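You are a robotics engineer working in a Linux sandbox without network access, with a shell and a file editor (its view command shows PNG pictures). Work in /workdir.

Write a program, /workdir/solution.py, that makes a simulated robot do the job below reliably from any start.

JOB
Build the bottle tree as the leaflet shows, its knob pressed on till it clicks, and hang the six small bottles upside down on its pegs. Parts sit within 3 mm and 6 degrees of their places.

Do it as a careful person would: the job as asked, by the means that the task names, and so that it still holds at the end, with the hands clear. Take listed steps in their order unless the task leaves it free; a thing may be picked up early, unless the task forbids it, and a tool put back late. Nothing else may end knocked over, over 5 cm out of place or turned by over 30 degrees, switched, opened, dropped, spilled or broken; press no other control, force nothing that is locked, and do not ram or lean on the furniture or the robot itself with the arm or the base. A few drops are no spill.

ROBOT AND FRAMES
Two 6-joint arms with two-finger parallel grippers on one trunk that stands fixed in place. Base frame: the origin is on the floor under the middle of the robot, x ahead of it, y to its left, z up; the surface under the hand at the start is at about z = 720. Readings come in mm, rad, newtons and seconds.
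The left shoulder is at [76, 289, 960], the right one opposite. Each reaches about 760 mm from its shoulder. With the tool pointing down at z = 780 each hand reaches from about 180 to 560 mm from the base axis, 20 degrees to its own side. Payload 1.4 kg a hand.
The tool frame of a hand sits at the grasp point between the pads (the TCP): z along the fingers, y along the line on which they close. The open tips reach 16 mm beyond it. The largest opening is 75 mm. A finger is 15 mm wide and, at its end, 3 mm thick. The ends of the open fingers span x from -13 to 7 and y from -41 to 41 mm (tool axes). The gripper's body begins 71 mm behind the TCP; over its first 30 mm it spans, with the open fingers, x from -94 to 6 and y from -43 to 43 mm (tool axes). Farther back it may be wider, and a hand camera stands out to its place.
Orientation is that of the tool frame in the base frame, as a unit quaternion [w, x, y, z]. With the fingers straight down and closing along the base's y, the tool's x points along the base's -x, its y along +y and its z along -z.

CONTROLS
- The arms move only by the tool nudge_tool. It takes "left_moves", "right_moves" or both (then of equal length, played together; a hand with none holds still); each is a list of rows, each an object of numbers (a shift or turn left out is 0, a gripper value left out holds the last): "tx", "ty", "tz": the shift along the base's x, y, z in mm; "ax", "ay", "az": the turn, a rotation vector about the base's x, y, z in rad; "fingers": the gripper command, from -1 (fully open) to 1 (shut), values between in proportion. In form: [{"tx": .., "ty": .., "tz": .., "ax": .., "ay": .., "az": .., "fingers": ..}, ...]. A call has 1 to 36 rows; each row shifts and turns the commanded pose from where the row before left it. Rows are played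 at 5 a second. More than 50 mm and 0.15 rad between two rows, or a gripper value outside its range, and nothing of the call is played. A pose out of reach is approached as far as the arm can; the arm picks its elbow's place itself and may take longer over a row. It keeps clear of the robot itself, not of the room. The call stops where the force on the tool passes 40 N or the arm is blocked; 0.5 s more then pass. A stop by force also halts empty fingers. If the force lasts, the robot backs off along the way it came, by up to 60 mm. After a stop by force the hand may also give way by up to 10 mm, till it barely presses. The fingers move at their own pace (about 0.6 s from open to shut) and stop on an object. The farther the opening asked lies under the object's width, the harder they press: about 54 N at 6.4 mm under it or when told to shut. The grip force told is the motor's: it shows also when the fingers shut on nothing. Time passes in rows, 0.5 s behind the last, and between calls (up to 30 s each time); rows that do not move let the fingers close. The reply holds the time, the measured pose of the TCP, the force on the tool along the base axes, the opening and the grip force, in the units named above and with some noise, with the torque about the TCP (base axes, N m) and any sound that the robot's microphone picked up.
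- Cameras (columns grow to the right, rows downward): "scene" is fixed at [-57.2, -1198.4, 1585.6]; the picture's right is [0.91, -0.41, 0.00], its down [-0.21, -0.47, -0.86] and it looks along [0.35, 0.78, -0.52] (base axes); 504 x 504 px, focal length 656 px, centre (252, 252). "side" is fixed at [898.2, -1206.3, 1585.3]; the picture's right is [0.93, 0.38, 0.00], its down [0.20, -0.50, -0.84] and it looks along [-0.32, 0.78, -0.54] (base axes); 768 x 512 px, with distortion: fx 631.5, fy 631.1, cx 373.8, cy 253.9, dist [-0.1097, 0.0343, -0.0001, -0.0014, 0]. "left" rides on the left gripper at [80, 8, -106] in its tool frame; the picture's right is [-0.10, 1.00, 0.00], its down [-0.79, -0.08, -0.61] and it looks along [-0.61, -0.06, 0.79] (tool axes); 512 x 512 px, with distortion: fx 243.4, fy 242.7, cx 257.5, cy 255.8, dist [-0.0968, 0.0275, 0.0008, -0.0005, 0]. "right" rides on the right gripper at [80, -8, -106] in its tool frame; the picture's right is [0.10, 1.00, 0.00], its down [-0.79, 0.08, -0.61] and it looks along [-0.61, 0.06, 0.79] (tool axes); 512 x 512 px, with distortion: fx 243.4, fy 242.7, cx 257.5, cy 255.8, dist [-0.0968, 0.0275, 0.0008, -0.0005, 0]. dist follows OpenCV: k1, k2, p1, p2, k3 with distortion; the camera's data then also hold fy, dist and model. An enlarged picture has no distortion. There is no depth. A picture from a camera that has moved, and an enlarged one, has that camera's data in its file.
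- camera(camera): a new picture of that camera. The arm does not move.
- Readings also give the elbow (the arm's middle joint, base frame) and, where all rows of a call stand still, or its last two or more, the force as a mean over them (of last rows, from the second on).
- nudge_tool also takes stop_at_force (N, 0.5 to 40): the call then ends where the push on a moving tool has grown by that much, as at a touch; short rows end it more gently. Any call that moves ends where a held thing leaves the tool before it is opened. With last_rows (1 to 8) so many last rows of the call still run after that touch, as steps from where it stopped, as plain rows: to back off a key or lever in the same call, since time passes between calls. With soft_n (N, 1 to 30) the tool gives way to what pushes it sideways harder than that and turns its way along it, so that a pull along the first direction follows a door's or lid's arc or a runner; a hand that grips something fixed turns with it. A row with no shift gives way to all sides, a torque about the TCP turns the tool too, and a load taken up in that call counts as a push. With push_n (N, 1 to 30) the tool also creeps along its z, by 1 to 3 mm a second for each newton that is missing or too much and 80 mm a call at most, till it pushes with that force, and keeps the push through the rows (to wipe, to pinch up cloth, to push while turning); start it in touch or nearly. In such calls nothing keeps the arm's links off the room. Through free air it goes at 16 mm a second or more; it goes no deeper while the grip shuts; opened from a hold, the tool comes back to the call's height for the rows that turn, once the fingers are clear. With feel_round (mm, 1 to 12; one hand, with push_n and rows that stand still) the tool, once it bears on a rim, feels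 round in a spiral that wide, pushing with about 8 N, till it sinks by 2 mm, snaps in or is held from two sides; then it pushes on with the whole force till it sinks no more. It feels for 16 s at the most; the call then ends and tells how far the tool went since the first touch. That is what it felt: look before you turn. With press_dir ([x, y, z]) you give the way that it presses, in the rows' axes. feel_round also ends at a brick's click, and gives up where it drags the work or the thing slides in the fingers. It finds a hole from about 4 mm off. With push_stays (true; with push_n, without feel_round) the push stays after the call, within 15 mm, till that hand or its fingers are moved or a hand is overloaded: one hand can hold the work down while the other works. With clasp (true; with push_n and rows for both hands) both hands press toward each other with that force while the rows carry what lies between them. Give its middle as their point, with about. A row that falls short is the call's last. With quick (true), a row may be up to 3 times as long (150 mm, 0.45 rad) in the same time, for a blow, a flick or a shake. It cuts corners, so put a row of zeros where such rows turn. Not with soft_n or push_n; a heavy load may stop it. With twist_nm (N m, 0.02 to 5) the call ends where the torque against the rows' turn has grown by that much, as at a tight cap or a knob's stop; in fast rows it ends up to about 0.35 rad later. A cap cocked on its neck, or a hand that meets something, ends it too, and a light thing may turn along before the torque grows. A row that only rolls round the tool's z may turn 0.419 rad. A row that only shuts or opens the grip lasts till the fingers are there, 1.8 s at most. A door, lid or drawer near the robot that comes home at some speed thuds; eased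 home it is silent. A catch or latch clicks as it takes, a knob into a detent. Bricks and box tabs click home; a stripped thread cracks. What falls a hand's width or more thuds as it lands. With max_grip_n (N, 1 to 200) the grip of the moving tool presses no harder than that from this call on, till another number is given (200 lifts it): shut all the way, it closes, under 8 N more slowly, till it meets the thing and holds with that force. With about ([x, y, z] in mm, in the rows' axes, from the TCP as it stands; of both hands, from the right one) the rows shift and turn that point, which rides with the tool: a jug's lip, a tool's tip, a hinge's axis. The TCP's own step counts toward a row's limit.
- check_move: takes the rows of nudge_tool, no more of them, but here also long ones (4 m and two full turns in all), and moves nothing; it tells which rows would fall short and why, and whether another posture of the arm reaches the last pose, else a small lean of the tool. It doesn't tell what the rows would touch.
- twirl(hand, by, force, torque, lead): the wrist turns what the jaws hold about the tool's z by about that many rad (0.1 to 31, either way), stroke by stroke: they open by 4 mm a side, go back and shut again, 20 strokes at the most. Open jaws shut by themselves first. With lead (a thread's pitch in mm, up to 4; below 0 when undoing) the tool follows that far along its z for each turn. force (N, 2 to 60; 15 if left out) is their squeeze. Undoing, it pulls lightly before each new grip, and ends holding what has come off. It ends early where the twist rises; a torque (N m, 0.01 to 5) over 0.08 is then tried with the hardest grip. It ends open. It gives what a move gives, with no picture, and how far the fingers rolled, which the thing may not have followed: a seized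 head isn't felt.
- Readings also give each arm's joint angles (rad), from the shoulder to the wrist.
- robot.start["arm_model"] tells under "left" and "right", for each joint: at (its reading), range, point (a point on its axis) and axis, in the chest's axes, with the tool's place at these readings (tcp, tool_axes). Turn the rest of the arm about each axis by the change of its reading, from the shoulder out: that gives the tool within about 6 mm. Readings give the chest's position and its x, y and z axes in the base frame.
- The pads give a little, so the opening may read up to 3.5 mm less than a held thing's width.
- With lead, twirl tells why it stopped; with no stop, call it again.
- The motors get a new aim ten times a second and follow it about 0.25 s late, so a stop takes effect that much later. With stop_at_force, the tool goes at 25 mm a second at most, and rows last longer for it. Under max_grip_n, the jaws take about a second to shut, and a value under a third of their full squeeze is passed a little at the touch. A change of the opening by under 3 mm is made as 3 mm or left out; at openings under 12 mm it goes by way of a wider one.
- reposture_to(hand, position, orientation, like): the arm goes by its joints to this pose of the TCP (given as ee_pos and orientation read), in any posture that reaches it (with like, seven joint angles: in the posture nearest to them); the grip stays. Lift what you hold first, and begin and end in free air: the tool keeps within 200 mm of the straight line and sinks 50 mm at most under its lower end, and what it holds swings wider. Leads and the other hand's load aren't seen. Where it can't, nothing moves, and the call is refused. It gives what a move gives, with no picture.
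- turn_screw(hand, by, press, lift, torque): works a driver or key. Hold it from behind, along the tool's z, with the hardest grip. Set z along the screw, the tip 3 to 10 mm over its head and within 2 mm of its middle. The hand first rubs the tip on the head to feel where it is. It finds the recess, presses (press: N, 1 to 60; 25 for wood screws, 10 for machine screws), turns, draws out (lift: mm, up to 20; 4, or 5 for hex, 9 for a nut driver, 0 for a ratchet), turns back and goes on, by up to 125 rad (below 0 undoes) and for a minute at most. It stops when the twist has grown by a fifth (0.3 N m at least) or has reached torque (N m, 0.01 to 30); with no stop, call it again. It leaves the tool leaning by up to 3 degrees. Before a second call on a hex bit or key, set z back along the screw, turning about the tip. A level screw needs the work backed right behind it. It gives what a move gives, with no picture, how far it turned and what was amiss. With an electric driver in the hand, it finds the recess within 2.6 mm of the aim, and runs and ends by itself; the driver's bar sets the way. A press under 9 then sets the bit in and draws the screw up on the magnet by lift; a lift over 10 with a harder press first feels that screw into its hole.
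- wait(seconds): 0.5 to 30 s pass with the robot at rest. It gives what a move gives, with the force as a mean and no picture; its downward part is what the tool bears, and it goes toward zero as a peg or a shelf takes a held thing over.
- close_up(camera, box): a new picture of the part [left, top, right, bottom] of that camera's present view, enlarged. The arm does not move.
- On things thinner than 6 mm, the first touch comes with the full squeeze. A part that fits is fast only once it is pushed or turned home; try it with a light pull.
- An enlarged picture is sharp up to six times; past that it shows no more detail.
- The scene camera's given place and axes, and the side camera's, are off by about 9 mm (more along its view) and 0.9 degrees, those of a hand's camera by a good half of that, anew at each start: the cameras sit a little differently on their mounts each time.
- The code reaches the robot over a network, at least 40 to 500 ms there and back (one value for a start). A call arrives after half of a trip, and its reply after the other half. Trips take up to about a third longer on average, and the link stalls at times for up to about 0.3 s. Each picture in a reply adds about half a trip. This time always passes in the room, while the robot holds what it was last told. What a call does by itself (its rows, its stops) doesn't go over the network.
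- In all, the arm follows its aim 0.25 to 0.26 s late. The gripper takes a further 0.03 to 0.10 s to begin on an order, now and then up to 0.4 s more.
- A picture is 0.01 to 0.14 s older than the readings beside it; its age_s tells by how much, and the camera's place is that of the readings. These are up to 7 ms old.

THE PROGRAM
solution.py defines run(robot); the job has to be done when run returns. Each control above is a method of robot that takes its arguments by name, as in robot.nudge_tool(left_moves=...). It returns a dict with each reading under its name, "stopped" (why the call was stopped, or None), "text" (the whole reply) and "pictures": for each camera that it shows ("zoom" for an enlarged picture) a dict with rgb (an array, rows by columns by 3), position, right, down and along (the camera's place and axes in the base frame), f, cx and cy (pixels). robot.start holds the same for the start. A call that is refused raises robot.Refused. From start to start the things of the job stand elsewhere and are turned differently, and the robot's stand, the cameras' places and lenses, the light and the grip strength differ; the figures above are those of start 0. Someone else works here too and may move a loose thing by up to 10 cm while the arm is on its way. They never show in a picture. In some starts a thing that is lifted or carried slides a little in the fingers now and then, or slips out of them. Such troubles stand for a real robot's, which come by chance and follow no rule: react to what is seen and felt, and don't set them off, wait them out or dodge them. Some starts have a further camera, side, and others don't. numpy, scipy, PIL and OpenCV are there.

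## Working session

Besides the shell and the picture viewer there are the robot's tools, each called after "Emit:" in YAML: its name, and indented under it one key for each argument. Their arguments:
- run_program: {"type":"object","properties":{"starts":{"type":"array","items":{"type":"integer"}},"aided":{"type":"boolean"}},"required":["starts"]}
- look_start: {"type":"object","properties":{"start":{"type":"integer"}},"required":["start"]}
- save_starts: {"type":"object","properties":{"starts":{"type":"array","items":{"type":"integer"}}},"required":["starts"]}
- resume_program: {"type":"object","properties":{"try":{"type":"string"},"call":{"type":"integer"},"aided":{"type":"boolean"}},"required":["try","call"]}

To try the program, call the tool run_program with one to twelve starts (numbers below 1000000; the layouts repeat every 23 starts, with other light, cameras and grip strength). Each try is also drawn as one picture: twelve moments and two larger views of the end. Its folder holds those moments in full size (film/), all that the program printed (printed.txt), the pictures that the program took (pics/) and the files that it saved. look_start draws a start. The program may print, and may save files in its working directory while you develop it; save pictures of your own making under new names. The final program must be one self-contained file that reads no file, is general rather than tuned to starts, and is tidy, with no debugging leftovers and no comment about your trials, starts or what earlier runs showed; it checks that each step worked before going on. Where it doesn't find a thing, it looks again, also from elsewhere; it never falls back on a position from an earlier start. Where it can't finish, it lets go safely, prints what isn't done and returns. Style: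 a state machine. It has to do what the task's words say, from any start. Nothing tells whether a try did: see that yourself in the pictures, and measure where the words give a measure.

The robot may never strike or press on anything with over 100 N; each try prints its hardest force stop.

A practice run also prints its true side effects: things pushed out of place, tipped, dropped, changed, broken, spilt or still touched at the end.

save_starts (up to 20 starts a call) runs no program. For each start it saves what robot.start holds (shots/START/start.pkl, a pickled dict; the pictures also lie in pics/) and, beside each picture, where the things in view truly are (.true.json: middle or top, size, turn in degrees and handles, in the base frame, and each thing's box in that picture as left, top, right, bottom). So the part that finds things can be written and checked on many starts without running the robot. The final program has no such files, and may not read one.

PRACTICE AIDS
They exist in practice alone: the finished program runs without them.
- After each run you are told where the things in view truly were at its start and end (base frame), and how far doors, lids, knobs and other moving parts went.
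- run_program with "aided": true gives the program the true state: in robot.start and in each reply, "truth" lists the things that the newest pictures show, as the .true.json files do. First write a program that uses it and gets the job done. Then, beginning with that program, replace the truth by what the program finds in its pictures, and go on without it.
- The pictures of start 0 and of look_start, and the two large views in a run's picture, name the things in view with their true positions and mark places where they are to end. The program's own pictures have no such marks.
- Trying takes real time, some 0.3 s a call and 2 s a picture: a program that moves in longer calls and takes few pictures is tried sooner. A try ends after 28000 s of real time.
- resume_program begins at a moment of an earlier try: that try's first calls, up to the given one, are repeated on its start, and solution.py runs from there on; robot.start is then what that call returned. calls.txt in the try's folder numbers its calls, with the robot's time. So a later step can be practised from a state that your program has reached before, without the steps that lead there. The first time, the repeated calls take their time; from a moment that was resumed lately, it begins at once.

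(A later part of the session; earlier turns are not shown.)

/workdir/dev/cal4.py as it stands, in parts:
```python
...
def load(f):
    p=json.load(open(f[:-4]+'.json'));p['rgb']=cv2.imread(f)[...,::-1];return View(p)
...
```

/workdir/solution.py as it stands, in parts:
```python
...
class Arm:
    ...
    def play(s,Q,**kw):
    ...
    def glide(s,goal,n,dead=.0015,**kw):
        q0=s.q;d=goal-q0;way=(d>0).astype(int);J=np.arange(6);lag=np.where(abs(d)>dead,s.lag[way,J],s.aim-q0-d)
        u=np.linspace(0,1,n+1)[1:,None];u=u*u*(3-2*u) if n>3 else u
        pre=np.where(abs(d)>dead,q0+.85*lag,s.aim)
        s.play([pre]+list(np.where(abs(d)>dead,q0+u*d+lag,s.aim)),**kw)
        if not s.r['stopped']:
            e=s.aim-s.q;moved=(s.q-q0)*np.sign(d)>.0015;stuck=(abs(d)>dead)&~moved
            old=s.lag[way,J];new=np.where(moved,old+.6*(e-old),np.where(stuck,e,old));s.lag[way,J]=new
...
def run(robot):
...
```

Emit:
run_program:
  starts: [47,48,54]
  aided: true

```text
start 47: the program ran to its end; ended at 141 s after 96 calls; force stops 0; side effects: none; picture: runs/010_start47/film.png
truly, at the start (base frame, mm): bottle tree foot middle [547.0, -56.0, 785.0], turned 90.0 degrees; upper tier middle [639.0, 173.0, 768.0], turned 108.0 degrees; draining peg middle [465.0, 271.0, 785.0], turned -102.0 degrees; small sauce bottle middle [345.0, -59.0, 800.0], turned -162.0 degrees; draining peg middle [514.0, 261.0, 785.0], turned -102.0 degrees; small sauce bottle middle [399.0, -533.0, 800.0], turned 71.0 degrees; draining peg middle [455.0, 222.0, 785.0], turned -102.0 degrees; small sauce bottle middle [452.0, -385.0, 800.0], turned 167.0 degrees; draining peg middle [504.0, 212.0, 785.0], turned -102.0 degrees; small sauce bottle middle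 [430.0, -263.0, 800.0], turned 73.0 degrees; draining peg middle [445.0, 173.0, 785.0], turned -102.0 degrees; small sauce bottle middle [542.0, -286.0, 800.0], turned 50.0 degrees; draining peg middle [494.0, 163.0, 785.0], turned -102.0 degrees; small sauce bottle middle [599.0, -397.0, 800.0], turned 123.0 degrees; top knob middle [674.0, 311.0, 738.0], turned 89.0 degrees; peg holder middle [480.0, 217.0, 740.0], turned -102.0 degrees
truly, at the end (base frame, mm): bottle tree foot middle [547.0, -56.0, 785.0], turned 90.0 degrees; upper tier middle [639.0, 173.0, 768.0], turned 108.0 degrees; draining peg middle [465.0, 271.0, 785.0], turned -102.0 degrees; small sauce bottle middle [345.0, -59.0, 800.0], turned -162.0 degrees; draining peg middle [514.0, 261.0, 785.0], turned -102.0 degrees; small sauce bottle middle [399.0, -533.0, 800.0], turned 71.0 degrees; draining peg middle [455.0, 222.0, 785.0], turned -102.0 degrees; small sauce bottle middle [452.0, -385.0, 800.0], turned 167.0 degrees; draining peg middle [504.0, 212.0, 785.0], turned -102.0 degrees; small sauce bottle middle [430.0, -263.0, 800.0], turned 73.0 degrees; draining peg middle [445.0, 173.0, 785.0], turned -102.0 degrees; small sauce bottle middle [542.0, -286.0, 800.0], turned 50.0 degrees; draining peg middle [494.0, 163.0, 785.0], turned -102.0 degrees; small sauce bottle middle [599.0, -397.0, 800.0], turned 123.0 degrees; top knob middle [674.0, 311.0, 738.0], turned 89.0 degrees; peg holder middle [480.0, 217.0, 740.0], turned -102.0 degrees
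2.  -20.5  -6.6  41.5  -8.6  10.7] pos [-1.9 -3.2  7.1] t 140.3
{'stopped': None, 'text': 'every row is in reach', 'every row is in reach': '', 'truth': [{'name': 'bottle tree foot', 'centre': [547.0, -56.0, 785.0], 'size': [260.0, 260.0, 130.0], 'yaw': 90.0, 'tilt': 0, 'foot_top_z': [720.0, 850.0]}, {'name': 'upper tier', 'centre': [639.0, 173.0, 768.0], 'size': [106.0, 96.0, 97.0], 'yaw': 108.0, 'tilt': 0, 'foot_top_z': [720.0, 817.0]}, {'name': 'draining peg', 'centre': [465.0, 271.0, 785.0], 'size': [15.0, 15.0, 115.0], 'yaw': -102.0, 'tilt': 0, 'foot_top_z': [728.0, 843.0]}, {'name': 'small sauce bottle', 'centre': [345.0, -59.0, 800.0], 'size': [53.0, 53.0, 160.0], 'yaw': -162.0, 'tilt': 0, 'foot_top_z': [720.0, 880.0]}, {'name': 'draining peg', 'centre': [514.0, 261.0, 785.0], 'size': [15.0, 15.0, 115.0], 'yaw': -102.0, 'tilt': 0, 'foot_top_z': [728.0, 843.0]}, {'name': 'small sauce bottle', 'centre': [399.0, -533.0, 800.0], 'size': [53.0, 53.0, 160.0], 'yaw': 71.0, 'tilt': 0, 'foot_top_z': [720.0, 880.0]}, {'name': 'draining peg', 'centre': [455.0, 222.0, 785.0], 'size': [15.0, 15.0, 115.0], 'yaw': -102.0, 'tilt': 0, 'foot_top_z': [728.0, 843.0]}, {'name': 'small sauce bottle', 'centre': [452.0, -385.0, 800.0], 'size': [53.0, 53.0, 160.0], 'yaw': 167.0, 'tilt': 0, 'foot_top_z': [720.0, 880.0]}, {'name': 'draining peg', 'centre': [504.0, 212.0, 785.0], 'size': [15.0, 15.0, 115.0], 'yaw': -102.0, 'tilt': 0, 'foot_top_z': [728.0, 843.0]}, {'name': 'small sauce bottle', 'centre': [430.0, -263.0, 800.0], 'size': [53.0, 53.0, 160.0], 'yaw': 73.0, 'tilt': 0, 'foot_top_z': [720.0, 880.0]}, {'name': 'draining peg', 'centre': [445.0, 173.0, 785.0], 'size': [15.0, 15.0, 115.0], 'yaw': -102.0, 'tilt': 0, 'foot_top_z': [728.0, 843.0]}, {'name': 'small sauce bottle', 'centre':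 [542.0, -286.0, 800.0], 'size': [53.0, 53.0, 160.0], 'yaw': 50.0, 'tilt': 0, 'foot_top_z': [720.0, 880.0]}, {'name': 'draining peg', 'centre': [494.0, 163.0, 785.0], 'size': [15.0, 15.0, 115.0], 'yaw': -102.0, 'tilt': 0, 'foot_top_z': [728.0, 843.0]}, {'name': 'small sauce bottle', 'centre': [599.0, -397.0, 800.0], 'size': [53.0, 53.0, 160.0], 'yaw': 123.0, 'tilt': 0, 'foot_top_z': [720.0, 880.0]}, {'name': 'top knob', 'centre': [674.0, 311.0, 738.0], 'size': [40.0, 40.0, 36.0], 'yaw': 89.0, 'tilt': 0, 'foot_top_z': [720.0, 756.0]}, {'name': 'peg holder', 'centre': [480.0, 217.0, 740.0], 'size': [140.0, 90.0, 40.0], 'yaw': -102.0, 'tilt': 0, 'foot_top_z': [720.0, 760.0]}], 'pictures': {}}

start 48: the program ran to its end; ended at 130 s after 96 calls; force stops 1, the hardest at 44 N; side effects: none; picture: runs/010_start48/film.png
truly, at the start (base frame, mm): bottle tree foot middle [586.0, -45.0, 785.0], turned 168.0 degrees; upper tier middle [365.0, -33.0, 768.0], turned 102.0 degrees; draining peg middle [472.0, 308.0, 785.0], turned -103.0 degrees; small sauce bottle middle [485.0, -313.0, 800.0], turned 109.0 degrees; draining peg middle [521.0, 297.0, 785.0], turned -103.0 degrees; small sauce bottle middle [456.0, -589.0, 800.0], turned 156.0 degrees; draining peg middle [460.0, 260.0, 785.0], turned -103.0 degrees; small sauce bottle middle [685.0, -328.0, 800.0], turned 96.0 degrees; draining peg middle [509.0, 248.0, 785.0], turned -103.0 degrees; small sauce bottle middle [624.0, -432.0, 800.0], turned 141.0 degrees; draining peg middle [449.0, 211.0, 785.0], turned -103.0 degrees; small sauce bottle middle [493.0, -415.0, 800.0], turned -84.0 degrees; draining peg middle [497.0, 199.0, 785.0], turned -103.0 degrees; small sauce bottle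 middle [365.0, -469.0, 800.0], turned -11.0 degrees; top knob middle [665.0, 277.0, 738.0], turned -75.0 degrees; peg holder middle [485.0, 254.0, 740.0], turned -103.0 degrees
truly, at the end (base frame, mm): bottle tree foot middle [586.0, -45.0, 785.0], turned 168.0 degrees; upper tier middle [365.0, -33.0, 768.0], turned 102.0 degrees; draining peg middle [472.0, 308.0, 785.0], turned -103.0 degrees; small sauce bottle middle [485.0, -313.0, 800.0], turned 109.0 degrees; draining peg middle [521.0, 297.0, 785.0], turned -103.0 degrees; small sauce bottle middle [456.0, -589.0, 800.0], turned 156.0 degrees; draining peg middle [460.0, 260.0, 785.0], turned -103.0 degrees; small sauce bottle middle [685.0, -328.0, 800.0], turned 96.0 degrees; draining peg middle [509.0, 248.0, 785.0], turned -103.0 degrees; small sauce bottle middle [624.0, -432.0, 800.0], turned 141.0 degrees; draining peg middle [449.0, 211.0, 785.0], turned -103.0 degrees; small sauce bottle middle [493.0, -415.0, 800.0], turned -84.0 degrees; draining peg middle [497.0, 199.0, 785.0], turned -103.0 degrees; small sauce bottle middle [365.0, -469.0, 800.0], turned -11.0 degrees; top knob middle [665.0, 277.0, 738.0], turned -75.0 degrees; peg holder middle [485.0, 254.0, 740.0], turned -103.0 degrees
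 73.6 -127.3  -10.3   -0. ] pos [-10.1  -5.2 -43.6] t 129.6
{'stopped': None, 'text': 'every row is in reach', 'every row is in reach': '', 'truth': [{'name': 'bottle tree foot', 'centre': [586.0, -45.0, 785.0], 'size': [260.0, 260.0, 130.0], 'yaw': 168.0, 'tilt': 0, 'foot_top_z': [720.0, 850.0]}, {'name': 'upper tier', 'centre': [365.0, -33.0, 768.0], 'size': [106.0, 96.0, 97.0], 'yaw': 102.0, 'tilt': 0, 'foot_top_z': [720.0, 817.0]}, {'name': 'draining peg', 'centre': [472.0, 308.0, 785.0], 'size': [15.0, 15.0, 115.0], 'yaw': -103.0, 'tilt': 0, 'foot_top_z': [728.0, 843.0]}, {'name': 'small sauce bottle', 'centre': [485.0, -313.0, 800.0], 'size': [53.0, 53.0, 160.0], 'yaw': 109.0, 'tilt': 0, 'foot_top_z': [720.0, 880.0]}, {'name': 'draining peg', 'centre': [521.0, 297.0, 785.0], 'size': [15.0, 15.0, 115.0], 'yaw': -103.0, 'tilt': 0, 'foot_top_z': [728.0, 843.0]}, {'name': 'small sauce bottle', 'centre': [456.0, -589.0, 800.0], 'size': [53.0, 53.0, 160.0], 'yaw': 156.0, 'tilt': 0, 'foot_top_z': [720.0, 880.0]}, {'name': 'draining peg', 'centre': [460.0, 260.0, 785.0], 'size': [15.0, 15.0, 115.0], 'yaw': -103.0, 'tilt': 0, 'foot_top_z': [728.0, 843.0]}, {'name': 'small sauce bottle', 'centre': [685.0, -328.0, 800.0], 'size': [53.0, 53.0, 160.0], 'yaw': 96.0, 'tilt': 0, 'foot_top_z': [720.0, 880.0]}, {'name': 'draining peg', 'centre': [509.0, 248.0, 785.0], 'size': [15.0, 15.0, 115.0], 'yaw': -103.0, 'tilt': 0, 'foot_top_z': [728.0, 843.0]}, {'name': 'small sauce bottle', 'centre': [624.0, -432.0, 800.0], 'size': [53.0, 53.0, 160.0], 'yaw': 141.0, 'tilt': 0, 'foot_top_z': [720.0, 880.0]}, {'name': 'draining peg', 'centre': [449.0, 211.0, 785.0], 'size': [15.0, 15.0, 115.0], 'yaw': -103.0, 'tilt': 0, 'foot_top_z': [728.0, 843.0]}, {'name': 'small sauce bottle', 'centre': [493.0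, -415.0, 800.0], 'size': [53.0, 53.0, 160.0], 'yaw': -84.0, 'tilt': 0, 'foot_top_z': [720.0, 880.0]}, {'name': 'draining peg', 'centre': [497.0, 199.0, 785.0], 'size': [15.0, 15.0, 115.0], 'yaw': -103.0, 'tilt': 0, 'foot_top_z': [728.0, 843.0]}, {'name': 'small sauce bottle', 'centre': [365.0, -469.0, 800.0], 'size': [53.0, 53.0, 160.0], 'yaw': -11.0, 'tilt': 0, 'foot_top_z': [720.0, 880.0]}, {'name': 'top knob', 'centre': [665.0, 277.0, 738.0], 'size': [40.0, 40.0, 36.0], 'yaw': -75.0, 'tilt': 0, 'foot_top_z': [720.0, 756.0]}, {'name': 'peg holder', 'centre': [485.0, 254.0, 740.0], 'size': [140.0, 90.0, 40.0], 'yaw': -103.0, 'tilt': 0, 'foot_top_z': [720.0, 760.0]}], 'pictures': {}}

start 54: the program ran to its end; ended at 131 s after 96 calls; force stops 0; side effects: none; picture: runs/010_start54/film.png
truly, at the start (base frame, mm): bottle tree foot middle [537.0, -128.0, 785.0], turned -93.0 degrees; upper tier middle [613.0, 333.0, 768.0], turned 11.0 degrees; draining peg middle [448.0, 193.0, 785.0], turned -121.0 degrees; small sauce bottle middle [498.0, -357.0, 800.0], turned 171.0 degrees; draining peg middle [491.0, 167.0, 785.0], turned -121.0 degrees; small sauce bottle middle [488.0, -513.0, 800.0], turned 96.0 degrees; draining peg middle [423.0, 150.0, 785.0], turned -121.0 degrees; small sauce bottle middle [412.0, -607.0, 800.0], turned -74.0 degrees; draining peg middle [466.0, 124.0, 785.0], turned -121.0 degrees; small sauce bottle middle [650.0, -345.0, 800.0], turned 139.0 degrees; draining peg middle [397.0, 107.0, 785.0], turned -121.0 degrees; small sauce bottle middle [592.0, -573.0, 800.0], turned 115.0 degrees; draining peg middle [440.0, 81.0, 785.0], turned -121.0 degrees; small sauce bottle middle [398.0, -507.0, 800.0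], turned 71.0 degrees; top knob middle [601.0, 116.0, 738.0], turned -1.0 degrees; peg holder middle [444.0, 137.0, 740.0], turned -121.0 degrees
truly, at the end (base frame, mm): bottle tree foot middle [537.0, -128.0, 785.0], turned -93.0 degrees; upper tier middle [613.0, 333.0, 768.0], turned 11.0 degrees; draining peg middle [448.0, 193.0, 785.0], turned -121.0 degrees; small sauce bottle middle [498.0, -357.0, 800.0], turned 171.0 degrees; draining peg middle [491.0, 167.0, 785.0], turned -121.0 degrees; small sauce bottle middle [488.0, -513.0, 800.0], turned 96.0 degrees; draining peg middle [423.0, 150.0, 785.0], turned -121.0 degrees; small sauce bottle middle [412.0, -607.0, 800.0], turned -74.0 degrees; draining peg middle [466.0, 124.0, 785.0], turned -121.0 degrees; small sauce bottle middle [650.0, -345.0, 800.0], turned 139.0 degrees; draining peg middle [397.0, 107.0, 785.0], turned -121.0 degrees; small sauce bottle middle [592.0, -573.0, 800.0], turned 115.0 degrees; draining peg middle [440.0, 81.0, 785.0], turned -121.0 degrees; small sauce bottle middle [398.0, -507.0, 800.0], turned 71.0 degrees; top knob middle [601.0, 116.0, 738.0], turned -1.0 degrees; peg holder middle [444.0, 137.0, 740.0], turned -121.0 degrees
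.2 -24.2  -4.4  41.4 -15.7  -7.3] pos [-0.1 -6.5  8.1] t 130.6
{'stopped': None, 'text': 'every row is in reach', 'every row is in reach': '', 'truth': [{'name': 'bottle tree foot', 'centre': [537.0, -128.0, 785.0], 'size': [260.0, 260.0, 130.0], 'yaw': -93.0, 'tilt': 0, 'foot_top_z': [720.0, 850.0]}, {'name': 'upper tier', 'centre': [613.0, 333.0, 768.0], 'size': [106.0, 96.0, 97.0], 'yaw': 11.0, 'tilt': 0, 'foot_top_z': [720.0, 817.0]}, {'name': 'draining peg', 'centre': [448.0, 193.0, 785.0], 'size': [15.0, 15.0, 115.0], 'yaw': -121.0, 'tilt': 0, 'foot_top_z': [728.0, 843.0]}, {'name': 'small sauce bottle', 'centre': [498.0, -357.0, 800.0], 'size': [53.0, 53.0, 160.0], 'yaw': 171.0, 'tilt': 0, 'foot_top_z': [720.0, 880.0]}, {'name': 'draining peg', 'centre': [491.0, 167.0, 785.0], 'size': [15.0, 15.0, 115.0], 'yaw': -121.0, 'tilt': 0, 'foot_top_z': [728.0, 843.0]}, {'name': 'small sauce bottle', 'centre': [488.0, -513.0, 800.0], 'size': [53.0, 53.0, 160.0], 'yaw': 96.0, 'tilt': 0, 'foot_top_z': [720.0, 880.0]}, {'name': 'draining peg', 'centre': [423.0, 150.0, 785.0], 'size': [15.0, 15.0, 115.0], 'yaw': -121.0, 'tilt': 0, 'foot_top_z': [728.0, 843.0]}, {'name': 'small sauce bottle', 'centre': [412.0, -607.0, 800.0], 'size': [53.0, 53.0, 160.0], 'yaw': -74.0, 'tilt': 0, 'foot_top_z': [720.0, 880.0]}, {'name': 'draining peg', 'centre': [466.0, 124.0, 785.0], 'size': [15.0, 15.0, 115.0], 'yaw': -121.0, 'tilt': 0, 'foot_top_z': [728.0, 843.0]}, {'name': 'small sauce bottle', 'centre': [650.0, -345.0, 800.0], 'size': [53.0, 53.0, 160.0], 'yaw': 139.0, 'tilt': 0, 'foot_top_z': [720.0, 880.0]}, {'name': 'draining peg', 'centre': [397.0, 107.0, 785.0], 'size': [15.0, 15.0, 115.0], 'yaw': -121.0, 'tilt': 0, 'foot_top_z': [728.0, 843.0]}, {'name': 'small sauce bottle', 'centre':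 [592.0, -573.0, 800.0], 'size': [53.0, 53.0, 160.0], 'yaw': 115.0, 'tilt': 0, 'foot_top_z': [720.0, 880.0]}, {'name': 'draining peg', 'centre': [440.0, 81.0, 785.0], 'size': [15.0, 15.0, 115.0], 'yaw': -121.0, 'tilt': 0, 'foot_top_z': [728.0, 843.0]}, {'name': 'small sauce bottle', 'centre': [398.0, -507.0, 800.0], 'size': [53.0, 53.0, 160.0], 'yaw': 71.0, 'tilt': 0, 'foot_top_z': [720.0, 880.0]}, {'name': 'top knob', 'centre': [601.0, 116.0, 738.0], 'size': [40.0, 40.0, 36.0], 'yaw': -1.0, 'tilt': 0, 'foot_top_z': [720.0, 756.0]}, {'name': 'peg holder', 'centre': [444.0, 137.0, 740.0], 'size': [140.0, 90.0, 40.0], 'yaw': -121.0, 'tilt': 0, 'foot_top_z': [720.0, 760.0]}], 'pictures': {}}
```

```bash
cd /workdir; cat runs/010_start47/printed.txt | cut -c1-700; for s in 48 54; do grep -v "^stop\|^touch\|^push\|^wait\|^{" runs/010_start$s/printed.txt | sed 's/ \[[^]]*\] |/ |/g' | cut -c1-150; done
```

```text
big [-3.1 -0.6 -2.4] [-4.   1.   4.2  5.   1.2 -9. ]
 25 | 4.3 [  2.9  -7.4   9.2 -22.6   4.4  -0.7] | 1.8 [ 2.9 -0.4  3.2 -1.6  1.4 -0.7] | 1.4 [-1.1  4.6 -4.8  5.4 -2.6 -4.7]
  8 | 1.3 [-0.1 -0.8 -2.7  0.6 -0.3  2.6] | 5.9 [-2.1 -0.8 11.3  7.6  0.7  0.6] | 3.6 [ 4.9 -0.8  7.3 -1.4  2.7 -1.4]
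  3 | 2.5 [-3.9 -5.1  2.9 -4.3  0.1 -0.2] | 2.7 [ -3.9   8.9 -11.1   5.7  -3.9   4.8] | 1.7 [ 0.1  6.9 -7.1  9.7  1.1  1.8]
 15 | 3.4 [-0.5  7.6  0.1 -1.4 -1.3 -1.8] | 4.1 [-0.5  4.6  8.1 -8.4  0.7  3.2] | 2.8 [-2.5 -2.4 -5.9  2.6  4.7  2.2]
  2 | 1.1 [ 0.5  2.3  0.1  0.1 -0.3 -1.8] | 1.3 [-2.5 -4.7  8.1 -6.9 -0.3  0.2] | 2.3 [ 4.5 -2.7  8.1 -4.9 -1.3  2.2]
 25 | 3.2 [ 1.5  0.2  3.1  8.6 -2.5  5.8] | 7.0 [  1.5  -1.8 -15.9   1.6   2.5  -2.2] | 2.5 [ 1.5  6.2 -8.9 -1.4 -1.5 -1.2]
  8 | 2.1 [ 0.   4.6 -1.7  1.   7.3 -0.5] | 0.8 [ 0.  -0.4  1.3  1.   2.3  4.5] | 2.2 [ 2.  -6.4 12.3 -4.  -6.7  1.5]
  3 | 2.9 [-0.8 -7.7 14.9 -6.4 -4.5 -5.7] | 1.2 [-0.8  2.3 -2.1  5.6  3.5 -2.7] | 1.4 [-0.8 -2.7  4.9  0.6  2.5  1.3]
 15 | 0.8 [-2.4 -1.   3.8 -6.7  4.2 -0.2] | 1.2 [-2.4  3.  -5.2  2.3  0.2  1.8] | 1.4 [ 2.6 -1.   1.8  3.3 -2.8 -5.2]
  2 | 1.4 [-3.  -2.5  2.1  0.3  0.9  1.5] | 1.8 [ 4.  -0.5  2.1 -3.7 -1.1  0.5] | 3.8 [ -3.    6.5 -13.9   0.3   0.9  -5.5]
[[ -5.2 -32.2 -21.7 -21.1   2.7 -11. ]
 [  8.3  21.2  15.7  29.3  13.1  10.6]]
big [-1.2  2.4  1.7] [  4.  -12.   12.2  -1.   -8.8  10. ]
 25 | 3.5 [ 2.9  0.6  3.9  6.4 -3.4  3.5] | 2.3 [-0.1 -2.4 -1.1 -3.6  3.6 -3.5] | 1.9 [-2.1  0.6 -8.1 10.4  1.6 -2.5]
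  8 | 2.9 [ -1.2  -8.7  11.1 -17.6   7.   -3.2] | 0.6 [-1.2  2.3 -5.9  5.4  5.   1.8] | 3.9 [-1.2  4.3  3.1  5.4  5.  -3.2]
  3 | 5.3 [-1.7 -8.7 -1.6 -2.9  0.3  1.1] | 4.5 [ 1.3  0.3  9.4  3.1  4.3 -1.9] | 3.2 [ 3.3  4.3 -4.6 -5.9  4.3  1.1]
 15 | 1.3 [-0.7 -4.2  9.2 -7.8 -5.6  3.4] | 2.1 [-0.7  6.8 -7.8 11.2  0.4  1.4] | 1.9 [ 1.3  2.8  1.2 -2.8  3.4 -1.6]
  2 | 2.4 [-3.9  2.5 -5.9  2.9 -1.  -0.7] | 1.2 [ 1.1  0.5  3.1 -4.1 -1.   6.3] | 0.8 [ 1.1 -1.5  5.1 -4.1 -1.   3.3]
 25 | 3.7 [-1.3  9.2 -5.  10.   6.2 -9.9] | 1.4 [ 1.7 -8.8 14.  -6.  -3.8  1.1] | 2.6 [-3.3 -8.8 11.  -9.  -3.8  4.1]
  8 | 2.2 [-4.4  2.4  0.9  1.6  4.8 -2. ] | 9.9 [ -0.4  -1.6 -25.1   1.6   1.8  -2. ] | 1.9 [ 0.6  5.4 -4.1 -2.4 -5.2  5. ]
  3 | 1.2 [-3.4  6.5 -6.7  5.  10.  -5.7] | 2.0 [ 3.6  2.5 -2.7  1.   1.  -2.7] | 2.0 [-1.4  4.5 -4.7  1.  -4.  -2.7]
 15 | 5.4 [  9.1 -10.1   7.8   0.   -3.5   8.1] | 3.7 [ 0.1  0.9 10.8 -5.   2.5  3.1] | 4.3 [  0.1  12.9 -13.2  -5.    0.5  -5.9]
  2 | 3.6 [ 1.3  3.5  6.3 -4.3 -2.7 -0.8] | 2.0 [ 1.3  1.5 -5.7 -1.3  1.3 -0.8] | 1.8 [ 1.3 -5.5  6.3  0.7  1.3 -0.8]
[[ -8.9 -31.6 -25.2 -14.8 -13.8 -12.5]
 [  8.8  30.1   4.2   8.9  15.5  17. ]]
free assumed aim - q after lift [ -8.8 -26.6 -12.3  37.5  13.  -12.2] pos [ 1.9 -1.5 11.5] t 104.8
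sync took 1.1000000000000085 [ -8.8 -26.6 -12.3  18.5  13.  -12.2]
after sync assumed aim - q after lift [ -6.8 -25.4 -17.5  39.8 -11.6  16.5] pos [ 3.8 -2.8 12.4] t 109.6
stop {'stopped': "stopped in row 6 (left hand): the force on the tool changed by as much as was asked; the commanded pose now lies on the row's line, as far along as the tool got", 't': 114.2, 'left_ee_pos': [444.4, 523.4, 742.0], 'left_orientation': [0.242, -0.285, 0.924, 0.075], 'left_wrist_force': [-0.3, -0.6, 4.2], 'left_wrist_torque': [-0.01, 0.15, 0.0], 'left_gripper_width': 0.0, 'left_grip_force': 42.3, 'left_joint angles': [-0.518, 0.721, 0.0, 1.916, -0.005, 1.609, 0.07], 'left_elbow': [228.9, 396.0, 1158.1], "left joints allow a turn about the tool's z of": [2.094, -1.92], 'stopped in row 6 (left hand)': "the force on the tool changed by as much as was asked; the commanded pose now 
aim-q [  -9.8  138.6  -16.8 -145.2  -10.7  -17.9]
after stop, assuming aim=q assumed aim - q after lift [ -2.  -28.3 -13.5  39.9  -0.    0. ] pos [ 1.3 -0.3 12.6] t 116.4
sync took 1.0999999999999943 [  0.  -26.3 -11.5  21.9  -0.    0. ]
touch {'stopped': None, 't': 121.0, 'left_ee_pos': [440.4, 521.7, 740.6], 'left_orientation': [0.24, -0.289, 0.924, 0.073], 'left_wrist_force': [-1.2, -0.8, 9.4], 'left_wrist_torque': [-0.14, 0.14, -0.05], 'left_gripper_width': 0.0, 'left_grip_force': 42.7, 'left_joint angles': [-0.522, 0.716, 0.0, 1.93, -0.012, 1.607, 0.075], 'left_elbow': [228.0, 396.0, 1159.1], "left joints allow a turn about the tool's z of": [2.094, -1.92]}
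push {'stopped': None, 't': 123.5, 'left_ee_pos': [440.8, 521.8, 738.5], 'left_orientation': [0.24, -0.288, 0.924, 0.073], 'left_wrist_force': [-9.0, -4.0, 22.9], 'left_mean force': [-6.26, -3.16, 18.89], 'left_wrist_torque': [-0.2, 0.31, -0.01], 'left_gripper_width': 0.0, 'left_grip_force': 41.9, 'left_joint angles': [-0.52, 0.723, 0.0, 1.932, -0.017, 1.607, 0.075], 'left_elbow': [229.1, 396.9, 1158.0], "left joints allow a turn about the tool's z of": [2.094, -1.92]}
wait {'stopped': None, 't': 124.8, 'left_ee_pos': [440.8, 521.8, 738.5], 'left_orientation': [0.24, -0.288, 0.924, 0.073], 'left_wrist_force': [-8.4, -4.4, 23.1], 'left_mean force': [-8.49, -4.36, 22.79], 'left_wrist_torque': [-0.18, 0.29, -0.01], 'left_gripper_width': 0.0, 'left_grip_force': 42.0, 'left_joint angles': [-0.52, 0.723, 0.0, 1.932, -0.017, 1.607, 0.075], 'left_elbow': [229.1, 396.9, 1158.0]}
after push, assuming aim unchanged assumed aim - q after lift [ -4.  -78.9  -7.8  93.7  -8.7 -12.9] pos [-0.3 -4.5 27.8] t 127.2
sync took 1.1000000000000085 [  0.  -28.9  -7.8  34.7 -10.7 -10.9]
press 10 [-0.5 -0.3 -1.5] [-4.0, -1.5, 16.0] [-0.13, 0.26, 0.06] [  0.   72.5  21.6 -78.7  -8.6  12.7] None
press 20 [-0.3 -0.1 -2.1] [-9.1, -3.2, 23.1] [-0.26, 0.28, 0.08] [   0.   101.4   18.1 -103.1   -8.6   10.7] None
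press 30 [-0.5  0.8 -3. ] [-11.0, -6.4, 30.5] [-0.27, 0.36, 0.07] [  -2.   129.9   13.2 -125.6   -8.6   10.7] None
press 40 [-2.9 -0.5 -8.8] [-15.2, -8.8, 35.3] [-0.3, 0.3, 0.05] [  -2.   147.9    6.7 -149.2   -8.6   10.7] None
plain assumed aim - q after lift [  0.   17.6  24.  -25.1  -8.6  10.7] pos [ -6.7  -4.9 -11.3] t 138.1
plain assumed aim - q after lift [ -2.  -20.5  -6.6  41.5  -8.6  10.7] pos [-1.9 -3.2  7.1] t 140.3
{'stopped': None, 'text': 'every row is in reach', 'every row is in reach': '', 'truth': [{'name': 'bottle tree foot', 'centre': [547.0, -56.0, 785.0], 'size': [260.0, 260.0, 130.0], 'yaw': 90.0, 'tilt': 0, 'foot_top_z': [720.0, 850.0]}, {'name': 'upper tier', 'centre': [639.0, 173.0, 768.0], 'size': [106.0, 96.0, 97.0], 'yaw': 108.0, 'tilt': 0, 'foot_top_z': [720.0, 817.0]}, {'name': 'draining peg', 'centre': [465.0, 271.0, 785.0], 'size': [15.0, 15.0, 115.0], 'yaw': -102.0, 'tilt': 0, 'foot_top_z': [728.0, 843.0]}, {'name': 'small sauce bottle', 'centre': [345.0, -59.0, 800.0], 'size': [53.0, 53.0, 160.0], 'yaw': -162.0, 'tilt': 0, 'foot_top_z': [720.0, 880.0]}, {'name': 'draining peg', 'c
big [-4.3  0.2 -2. ] [-3.  -6.  13.2  2.  -1.8 -6. ]
 25 | 4.9 | 4.6 | 0.7 [-0.1 -0.  -2.4  3.8 -2.6  3.4]
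  8 | 1.4 | 0.9 | 0.5 [ -2.    5.4 -10.2   9.    3.6  -2.3]
  3 | 2.3 | 2.7 | 8.3 [ 1.1  4.  16.7  0.8 -1.9  0.8]
 15 | 0.8 | 1.8 | 0.9 [-1.3 -0.9  3.1 -2.7 -1.3  0.6]
  2 | 2.1 | 2.9 | 2.0 [ 0.5  7.2 -4.6  5.  -1.3 -1.7]
 25 | 2.8 | 2.5 | 1.9 [-2.3  2.  -0.3  3.  -1.8 -3.4]
  8 | 0.6 | 1.4 | 0.9 [ -0.   -4.3  10.1 -11.2  -4.1  -0.9]
  3 | 2.7 | 1.3 | 3.4 [ 1.1  0.4 -7.3 -2.4 -2.5 -0.8]
 15 | 1.3 | 2.1 | 1.8 [ 3.4  0.9  4.1 -7.3 -4.7 10.5]
  2 | 1.2 | 1.5 | 1.2 [-1.  -2.5  0.2  4.4 -0.1  7.5]
[[ -5.6 -37.1 -27.2 -24.9 -12.7 -16.6]
 [  3.4  26.5  16.   32.2  17.3  15.5]]
big [0.4 0.4 1.5] [ 2.   0.  -5.8  4.  -3.8  4. ]
 25 | 1.4 | 2.6 | 1.8 [ 1.7 -6.3 11.5 -5.4  0.7  3.4]
  8 | 7.6 | 2.8 | 3.8 [-6.1  1.5  3.9  0.5 -0.   1.8]
  3 | 2.4 | 5.6 | 7.7 [-3.7 10.3  5.3  6.1  5.2  0.1]
 15 | 4.5 | 3.1 | 3.2 [ 0.1  5.1 -0.5  6.8  0.5 -2.9]
  2 | 1.6 | 1.4 | 2.5 [ 2.1 -3.3 10.7 -2.9 -0.   1.3]
 25 | 6.0 | 15.7 | 6.4 [ -2.   -2.  -10.   -8.7   2.5  -0. ]
  8 | 3.8 | 0.8 | 2.3 [ -0.4   4.  -12.2   3.2  -0.4   0.8]
  3 | 3.0 | 3.4 | 3.1 [ 1.6  2.4 -9.7 -1.1  2.1 -0.6]
 15 | 2.2 | 1.9 | 3.9 [-3.7  3.   3.5  7.   3.4  2.3]
  2 | 2.4 | 3.6 | 4.4 [1.3 3.5 6.2 2.8 1.3 5.2]
[[ -9.2 -38.2 -31.3 -21.  -17.5 -16.5]
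 [ 10.8  30.1   5.4  25.9  16.7  16.6]]
free assumed aim - q after lift [ -2.2 -26.2  -8.3  35.9  13.2  -9.3] pos [-0.7  0.6 10.5] t 97.3
sync took 1.0 [ -2.2 -24.2  -8.3  18.9  13.2 -10.3]
after sync assumed aim - q after lift [  4.9 -21.2  -8.9  38.9 -12.1  12.8] pos [-1.9 -0.3  8.2] t 101.8
aim-q [   7.9  149.9  -17.9 -153.4  -13.2   13.8]
after stop, assuming aim=q assumed aim - q after lift [ -1.  -27.5 -21.   43.5  -0.    0. ] pos [ 2.7  1.  14. ] t 107.9
sync took 1.0 [  2.  -26.5 -19.   22.5  -0.    0. ]
after push, assuming aim unchanged assumed aim - q after lift [ -2.7 -72.8   0.8  80.8 -11.2  -0. ] pos [-2.3 -4.8 24. ] t 117.5
sync took 1.0 [ -2.7 -32.8   0.8  31.8 -11.2  -0. ]
press 10 [ 0.   0.  -1.4] [-3.8, -2.4, 16.7] [-0.15, 0.3, 0.05] [  3.1  81.9  24.7 -67.9 -10.3  -1. ] None
press 20 [ 0.3  0.2 -2. ] [-8.7, -6.1, 24.8] [-0.24, 0.37, -0.02] [  3.1 111.   20.9 -92.2 -10.3  -1. ] None
press 30 [ 0.   1.1 -2.9] [-13.2, -9.0, 32.2] [-0.24, 0.41, 0.05] [   1.1  139.6   15.6 -114.6  -10.3   -1. ] None
press 40 [1.1 0.6 1.2] [-2.7, -1.1, 9.0] [-0.08, 0.1, -0.03] [   3.1  181.8   12.9 -154.   -10.3   -0. ] stopped in row 1 (left hand): the force on th
plain assumed aim - q after lift [   5.1  105.6   34.6 -115.6  -10.3   -0. ] pos [ -8.8  -4.4 -44. ] t 127.7
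plain assumed aim - q after lift [   5.1   78.4   73.6 -127.3  -10.3   -0. ] pos [-10.1  -5.2 -43.6] t 129.6
big [-2.2  0.5 -1.7] [-1.  -2.   7.2  2.  -1.8  3. ]
 25 | 5.3 | 3.3 | 4.5 [-0.   4.7  4.   5.6 -4.7  1.4]
  8 | 0.9 | 1.9 | 2.7 [  1.    5.6 -10.4  -1.    0.7  -5.3]
  3 | 0.9 | 1.1 | 0.9 [ 1.1  1.9 -4.1  0.7 -3.9 -3.2]
 15 | 3.4 | 4.3 | 7.2 [-1.6 -6.2 -9.1 -6.1  2.3  0. ]
  2 | 1.1 | 1.9 | 2.9 [ 0.5 -0.6  6.1  3.1 -0.4  0.2]
 25 | 2.0 | 0.8 | 2.7 [-2.5 -6.4  9.6  0.1  0.4  0.2]
  8 | 2.9 | 1.0 | 1.6 [ 0.9 -1.3  5.2 -1.2  1.6  1.5]
  3 | 1.5 | 1.7 | 1.1 [-0.9  0.3  0.8  1.7 -0.5 -5.8]
 15 | 1.8 | 2.2 | 1.5 [-0.6  1.5 -5.2 10.7  7.6  1.7]
  2 | 2.8 | 2.6 | 2.0 [-3.   3.4  0.3 -0.8 -0.2  3.5]
[[ -5.8 -34.9 -22.3  -1.2 -14.1 -17.8]
 [  6.4  23.9  17.9  14.9  13.1  12.4]]
big [1.5 1.6 2. ] [  7.  -14.   19.2 -19.  -10.8   6. ]
 25 | 7.1 | 4.9 | 4.7 [-2.3  9.5 -0.8 -1.6 -1.8  1. ]
  8 | 7.8 | 12.2 | 5.1 [ 0.9  0.8  9.4  5.5  2.  -5.1]
  3 | 2.2 | 3.3 | 2.8 [-1.7  1.5 -7.1 -1.7 -0.7 -1.9]
 15 | 4.2 | 2.2 | 6.0 [-0.7  7.2  6.9 -0.9  0.4 -2.6]
  2 | 2.1 | 1.1 | 1.1 [ 0.1  5.6 -7.2  3.  -1.  -1.6]
 25 | 2.7 | 3.7 | 7.7 [ -0.1  -2.4 -21.5   9.8  -2.   -3.7]
  8 | 3.8 | 1.6 | 1.9 [-0.3  3.1  1.5 -2.  -0.2  3.1]
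  3 | 4.0 | 3.1 | 1.8 [ 1.6 -8.4 11.  -4.8  0.1  1.3]
 15 | 1.6 | 2.6 | 3.8 [  0.1  -3.4  -0.5 -11.2   0.5  -0. ]
  2 | 1.7 | 3.5 | 5.5 [  1.3  -6.3  -2.1 -12.   -2.7   7.2]
[[ -8.2 -30.  -33.6 -10.1 -13.8 -13.2]
 [ -2.8  28.9   9.6  28.8  14.4   9.1]]
free assumed aim - q after lift [  0.8 -27.8  -1.2  35.6  15.9 -14.1] pos [-3.7  0.7  9.2] t 97.2
sync took 0.8999999999999915 [  0.8 -25.8  -1.2  19.6  15.9 -13.1]
after sync assumed aim - q after lift [  2.8 -24.5 -14.1  35.9  12.8 -13.1] pos [ 0.   3.2 11.3] t 101.6
aim-q [  2.9  47.2  11.2  14.7 -15.5  -3.3]
after stop, assuming aim=q assumed aim - q after lift [  0.  -71.3 -17.1  37.4  -0.    2. ] pos [11.9  6.9 31.6] t 108.9
sync took 1.0 [  0.  -33.3 -15.1  13.4  -0.    2. ]
after push, assuming aim unchanged assumed aim - q after lift [ -10.  -155.7   10.7  201.9  -31.   -10. ] pos [-10.  -17.2  47.4] t 118.7
sync took 1.0999999999999943 [ -8.  -23.7   5.7  44.9 -17.   -9. ]
press 10 [ 3.1  3.5 -6.8] [-2.5, -1.2, 4.4] [-0.1, 0.1, 0.04] [ -9.2  33.9   1.9 -14.1  -3.7   6.7] None
press 20 [  5.5   7.5 -13.1] [-3.8, -0.7, 6.5] [-0.16, 0.11, 0.04] [ -9.2  41.5  -1.4   0.5 -15.7   0.7] None
press 30 [  8.1  11.5 -19.1] [-3.9, -1.0, 7.3] [-0.17, 0.14, -0.02] [ -9.2  48.8  -0.1   7.1 -27.7  -4.3] None
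press 40 [ 11.4  16.3 -24.6] [-5.4, 0.4, 9.0] [-0.28, 0.15, -0.03] [ -9.2  55.5   3.6  13.6 -41.7  -9.3] None
plain assumed aim - q after lift [ -8.2 -36.5  17.9  42.3 -22.7  -7.3] pos [ -3.9 -11.    7.7] t 128.7
plain assumed aim - q after lift [ -6.2 -24.2  -4.4  41.4 -15.7  -7.3] pos [-0.1 -6.5  8.1] t 130.6
```

```bash
cd /workdir
python - <<'EOF'
import pickle,numpy as np
np.set_printoptions(precision=0,suppress=True,linewidth=200,formatter={'float':lambda v:'%5.0f'%v})
L=pickle.load(open('runs/010_start47/log.pkl','rb'))
pa=None
for q0,q,aim,t in L[28:62]:
    if pa is not None: print('%.1f'%t,'daim',(aim-pa)*1000,'dq',(q-q0)*1000,'lag',(aim-q)*1000,'q3 %.3f'%q[2])
    pa=aim
EOF
python -c "import matplotlib; print(matplotlib.__version__)"
```

```text
46.4 daim [   19    59   -45     0     0    -1] dq [    7     2     0    -4    -2    -1] lag [    7    25   -30   -19    15   -15] q3 -0.131
47.6 daim [  -18     0    -2    52     0     0] dq [   -7     7   -16     4     2    -6] lag [   -4    18   -16    29    13    -9] q3 -0.147
51.1 daim [ -142   286  -459   163   669  -828] dq [ -137   271  -441   162   660  -816] lag [   -9    33   -34    30    22   -21] q3 -0.588
52.8 daim [  -40  -140   185   -97    19   -34] dq [  -39   -74   139   -39    19   -35] lag [  -10   -33    12   -28    22   -20] q3 -0.449
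54.1 daim [   -2     0   -45    -4     2    -2] dq [   -3    -3    -5   -10     7    -7] lag [   -9   -30   -28   -21    17   -15] q3 -0.454
55.4 daim [    0    61     0    55   -18    30] dq [   -2     3    -7    14    -2     1] lag [   -7    28   -21    19     1    13] q3 -0.461
56.7 daim [   29    16   -49    25    -6    12] dq [   12     7   -30     3     0     9] lag [    9    37   -40    41    -5    16] q3 -0.491
58.2 daim [    0     5    -7    11    -7     2] dq [    0    11   -17    23    -2     5] lag [    9    31   -29    29   -10    13] q3 -0.508
59.4 daim [    0   -64    48   -57    -3   -32] dq [    0     2     9     0     0    -5] lag [    9   -35    10   -28   -13   -14] q3 -0.499
60.7 daim [  -22    -4   -44    67    33    -4] dq [   -5   -13    -4     5     2    -2] lag [   -8   -27   -30    34    18   -16] q3 -0.503
62.0 daim [   18    67    43     2     0     0] dq [    3     9    11     6     4    -3] lag [    8    32     2    30    14   -13] q3 -0.492
63.2 daim [    0     0   -42   -61   -31    29] dq [    2     4   -14    -9     0     3] lag [    6    28   -26   -22   -17    13] q3 -0.506
64.9 daim [    0    77  -160   138     0     0] dq [    0    69  -149    77    -6     4] lag [    6    36   -37    39   -11     9] q3 -0.655
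66.2 daim [    0     3    -6     5    35   -26] dq [    0    11   -17    19     6    -2] lag [    6    27   -26    24    18   -15] q3 -0.672
67.5 daim [    0   -64    39   -60     0     0] dq [    2    -4     9   -14     3    -3] lag [    4   -33     5   -22    15   -12] q3 -0.663
68.8 daim [    6    66   -40    53   -31    27] dq [    0     6   -13     5    -3     3] lag [    9    28   -23    26   -13    11] q3 -0.676
70.1 daim [    4   -62    34   -52     0     0] dq [    5    -2     9    -7     0     7] lag [    8   -32     2   -19   -13     4] q3 -0.667
71.4 daim [    0     0   -30    50     0   -24] dq [    0    -2     2     0     0    -3] lag [    8   -30   -30    31   -13   -17] q3 -0.665
73.1 daim [   20   -50    36    39   -11    42] dq [   18   -40    -2    49    -4     8] lag [   10   -40     8    21   -19    17] q3 -0.667
74.5 daim [    0    -6     5   -52    -4     6] dq [    3   -18    19   -16   -10    11] lag [    7   -28    -6   -15   -13    12] q3 -0.648
75.7 daim [  -17    65   -38    46    35     0] dq [   -5     0    -3    -3     0     3] lag [   -5    37   -41    34    22     9] q3 -0.651
77.1 daim [   29    11   -17     5   -45    18] dq [   12    13   -21     7    -4    13] lag [   12    35   -38    32   -20    14] q3 -0.672
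78.4 daim [    3   -69     0   -51    -3     1] dq [    4    -4   -26     0    -3     0] lag [   11   -30   -12   -19   -19    16] q3 -0.698
79.9 daim [    0    67    37    -2    -1     2] dq [    1     7    21    -4    -7     7] lag [   10    31     4   -16   -14    11] q3 -0.677
81.2 daim [  -20   -70     8     0    37   -29] dq [   -7    -3     3     6    12    -9] lag [   -3   -37     9   -22    12   -10] q3 -0.674
82.5 daim [   17    -4     4     0   -37    28] dq [    7    -4     4    -4    -9     3] lag [    7   -37     9   -18   -17    15] q3 -0.670
83.8 daim [  -15    -1     2     0     0     2] dq [   -5     2    -2     0    -5     0] lag [   -3   -40    13   -18   -12    17] q3 -0.672
85.5 daim [  -13   -67    90   -19    34   -40] dq [   -3   -77    98   -19     3    -3] lag [  -12   -30     5   -18    19   -20] q3 -0.574
86.8 daim [   -5    73   -35     0     2    -5] dq [   -9    11     3    -5     6    -5] lag [   -9    32   -33   -13    15   -20] q3 -0.571
88.0 daim [    0     0   -11    18   -31    -2] dq [    0    12   -24     0    -2    -9] lag [   -9    20   -20     5   -14   -13] q3 -0.595
89.3 daim [    0    21   -16     2     0     0] dq [    0    12    -4    -2    -2    -2] lag [   -9    29   -31     9   -12   -11] q3 -0.599
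90.6 daim [    0   -66    -4     4    31     0] dq [    0    -2   -12     3     4     0] lag [   -9   -35   -23    10    15   -11] q3 -0.611
91.8 daim [    0    -1    37     0     0     0] dq [    0    -7    12     2     0     0] lag [   -9   -29     2     8    15   -11] q3 -0.599Traceback (most recent call last):
  File "<string>", line 1, in <module>
    import matplotlib; print(matplotlib.__version__)
    ^^^^^^^^^^^^^^^^^
ModuleNotFoundError: No module named 'matplotlib'
```

```bash
cd /workdir && python - <<'EOF'
s=open('solution.py').read().split('def run(robot):')[0]
s+='''def run(robot):
    A=Arm(robot,'left');B=Arm(robot,'right')
    B.glide(np.array([-.2,0,-.1,1.3,0,0]),12)
    A.glide(np.array([-.5,.35,-.3,.8,-.3,.4]),12)
    band=np.array([8,30,20,24,17,15.])/1000;mid=np.array([0,-2,-10,4,0,0])/1000
    for mode in('pulse','step','pulse2'):
      for js in([0,3],[1,4],[2,5]):
        out=[]
        for k in([1.0,1.2,1.4,1.6,1.8,2.1,2.5] if mode!='step' else [.8,1.0,1.15,1.3,1.5,1.8]):
            for sg in(1,-1):
                q0=A.q;c=q0+mid;a=c.copy();a[js]+=sg*k*band[js]
                A.play({'pulse':[c,a,c],'step':[c,a],'pulse2':[c,a,a,c]}[mode]);out.append((A.q-q0)*1000)
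        out=np.array(out)
        for j in js: print(mode,'j',j+1,'+',out[0::2,j].round(),'-',out[1::2,j].round())
        print('   others',np.delete(out,js,1).std(0))
'''
open('solution.py','w').write(s)
EOF
```

```text
(no output)
```

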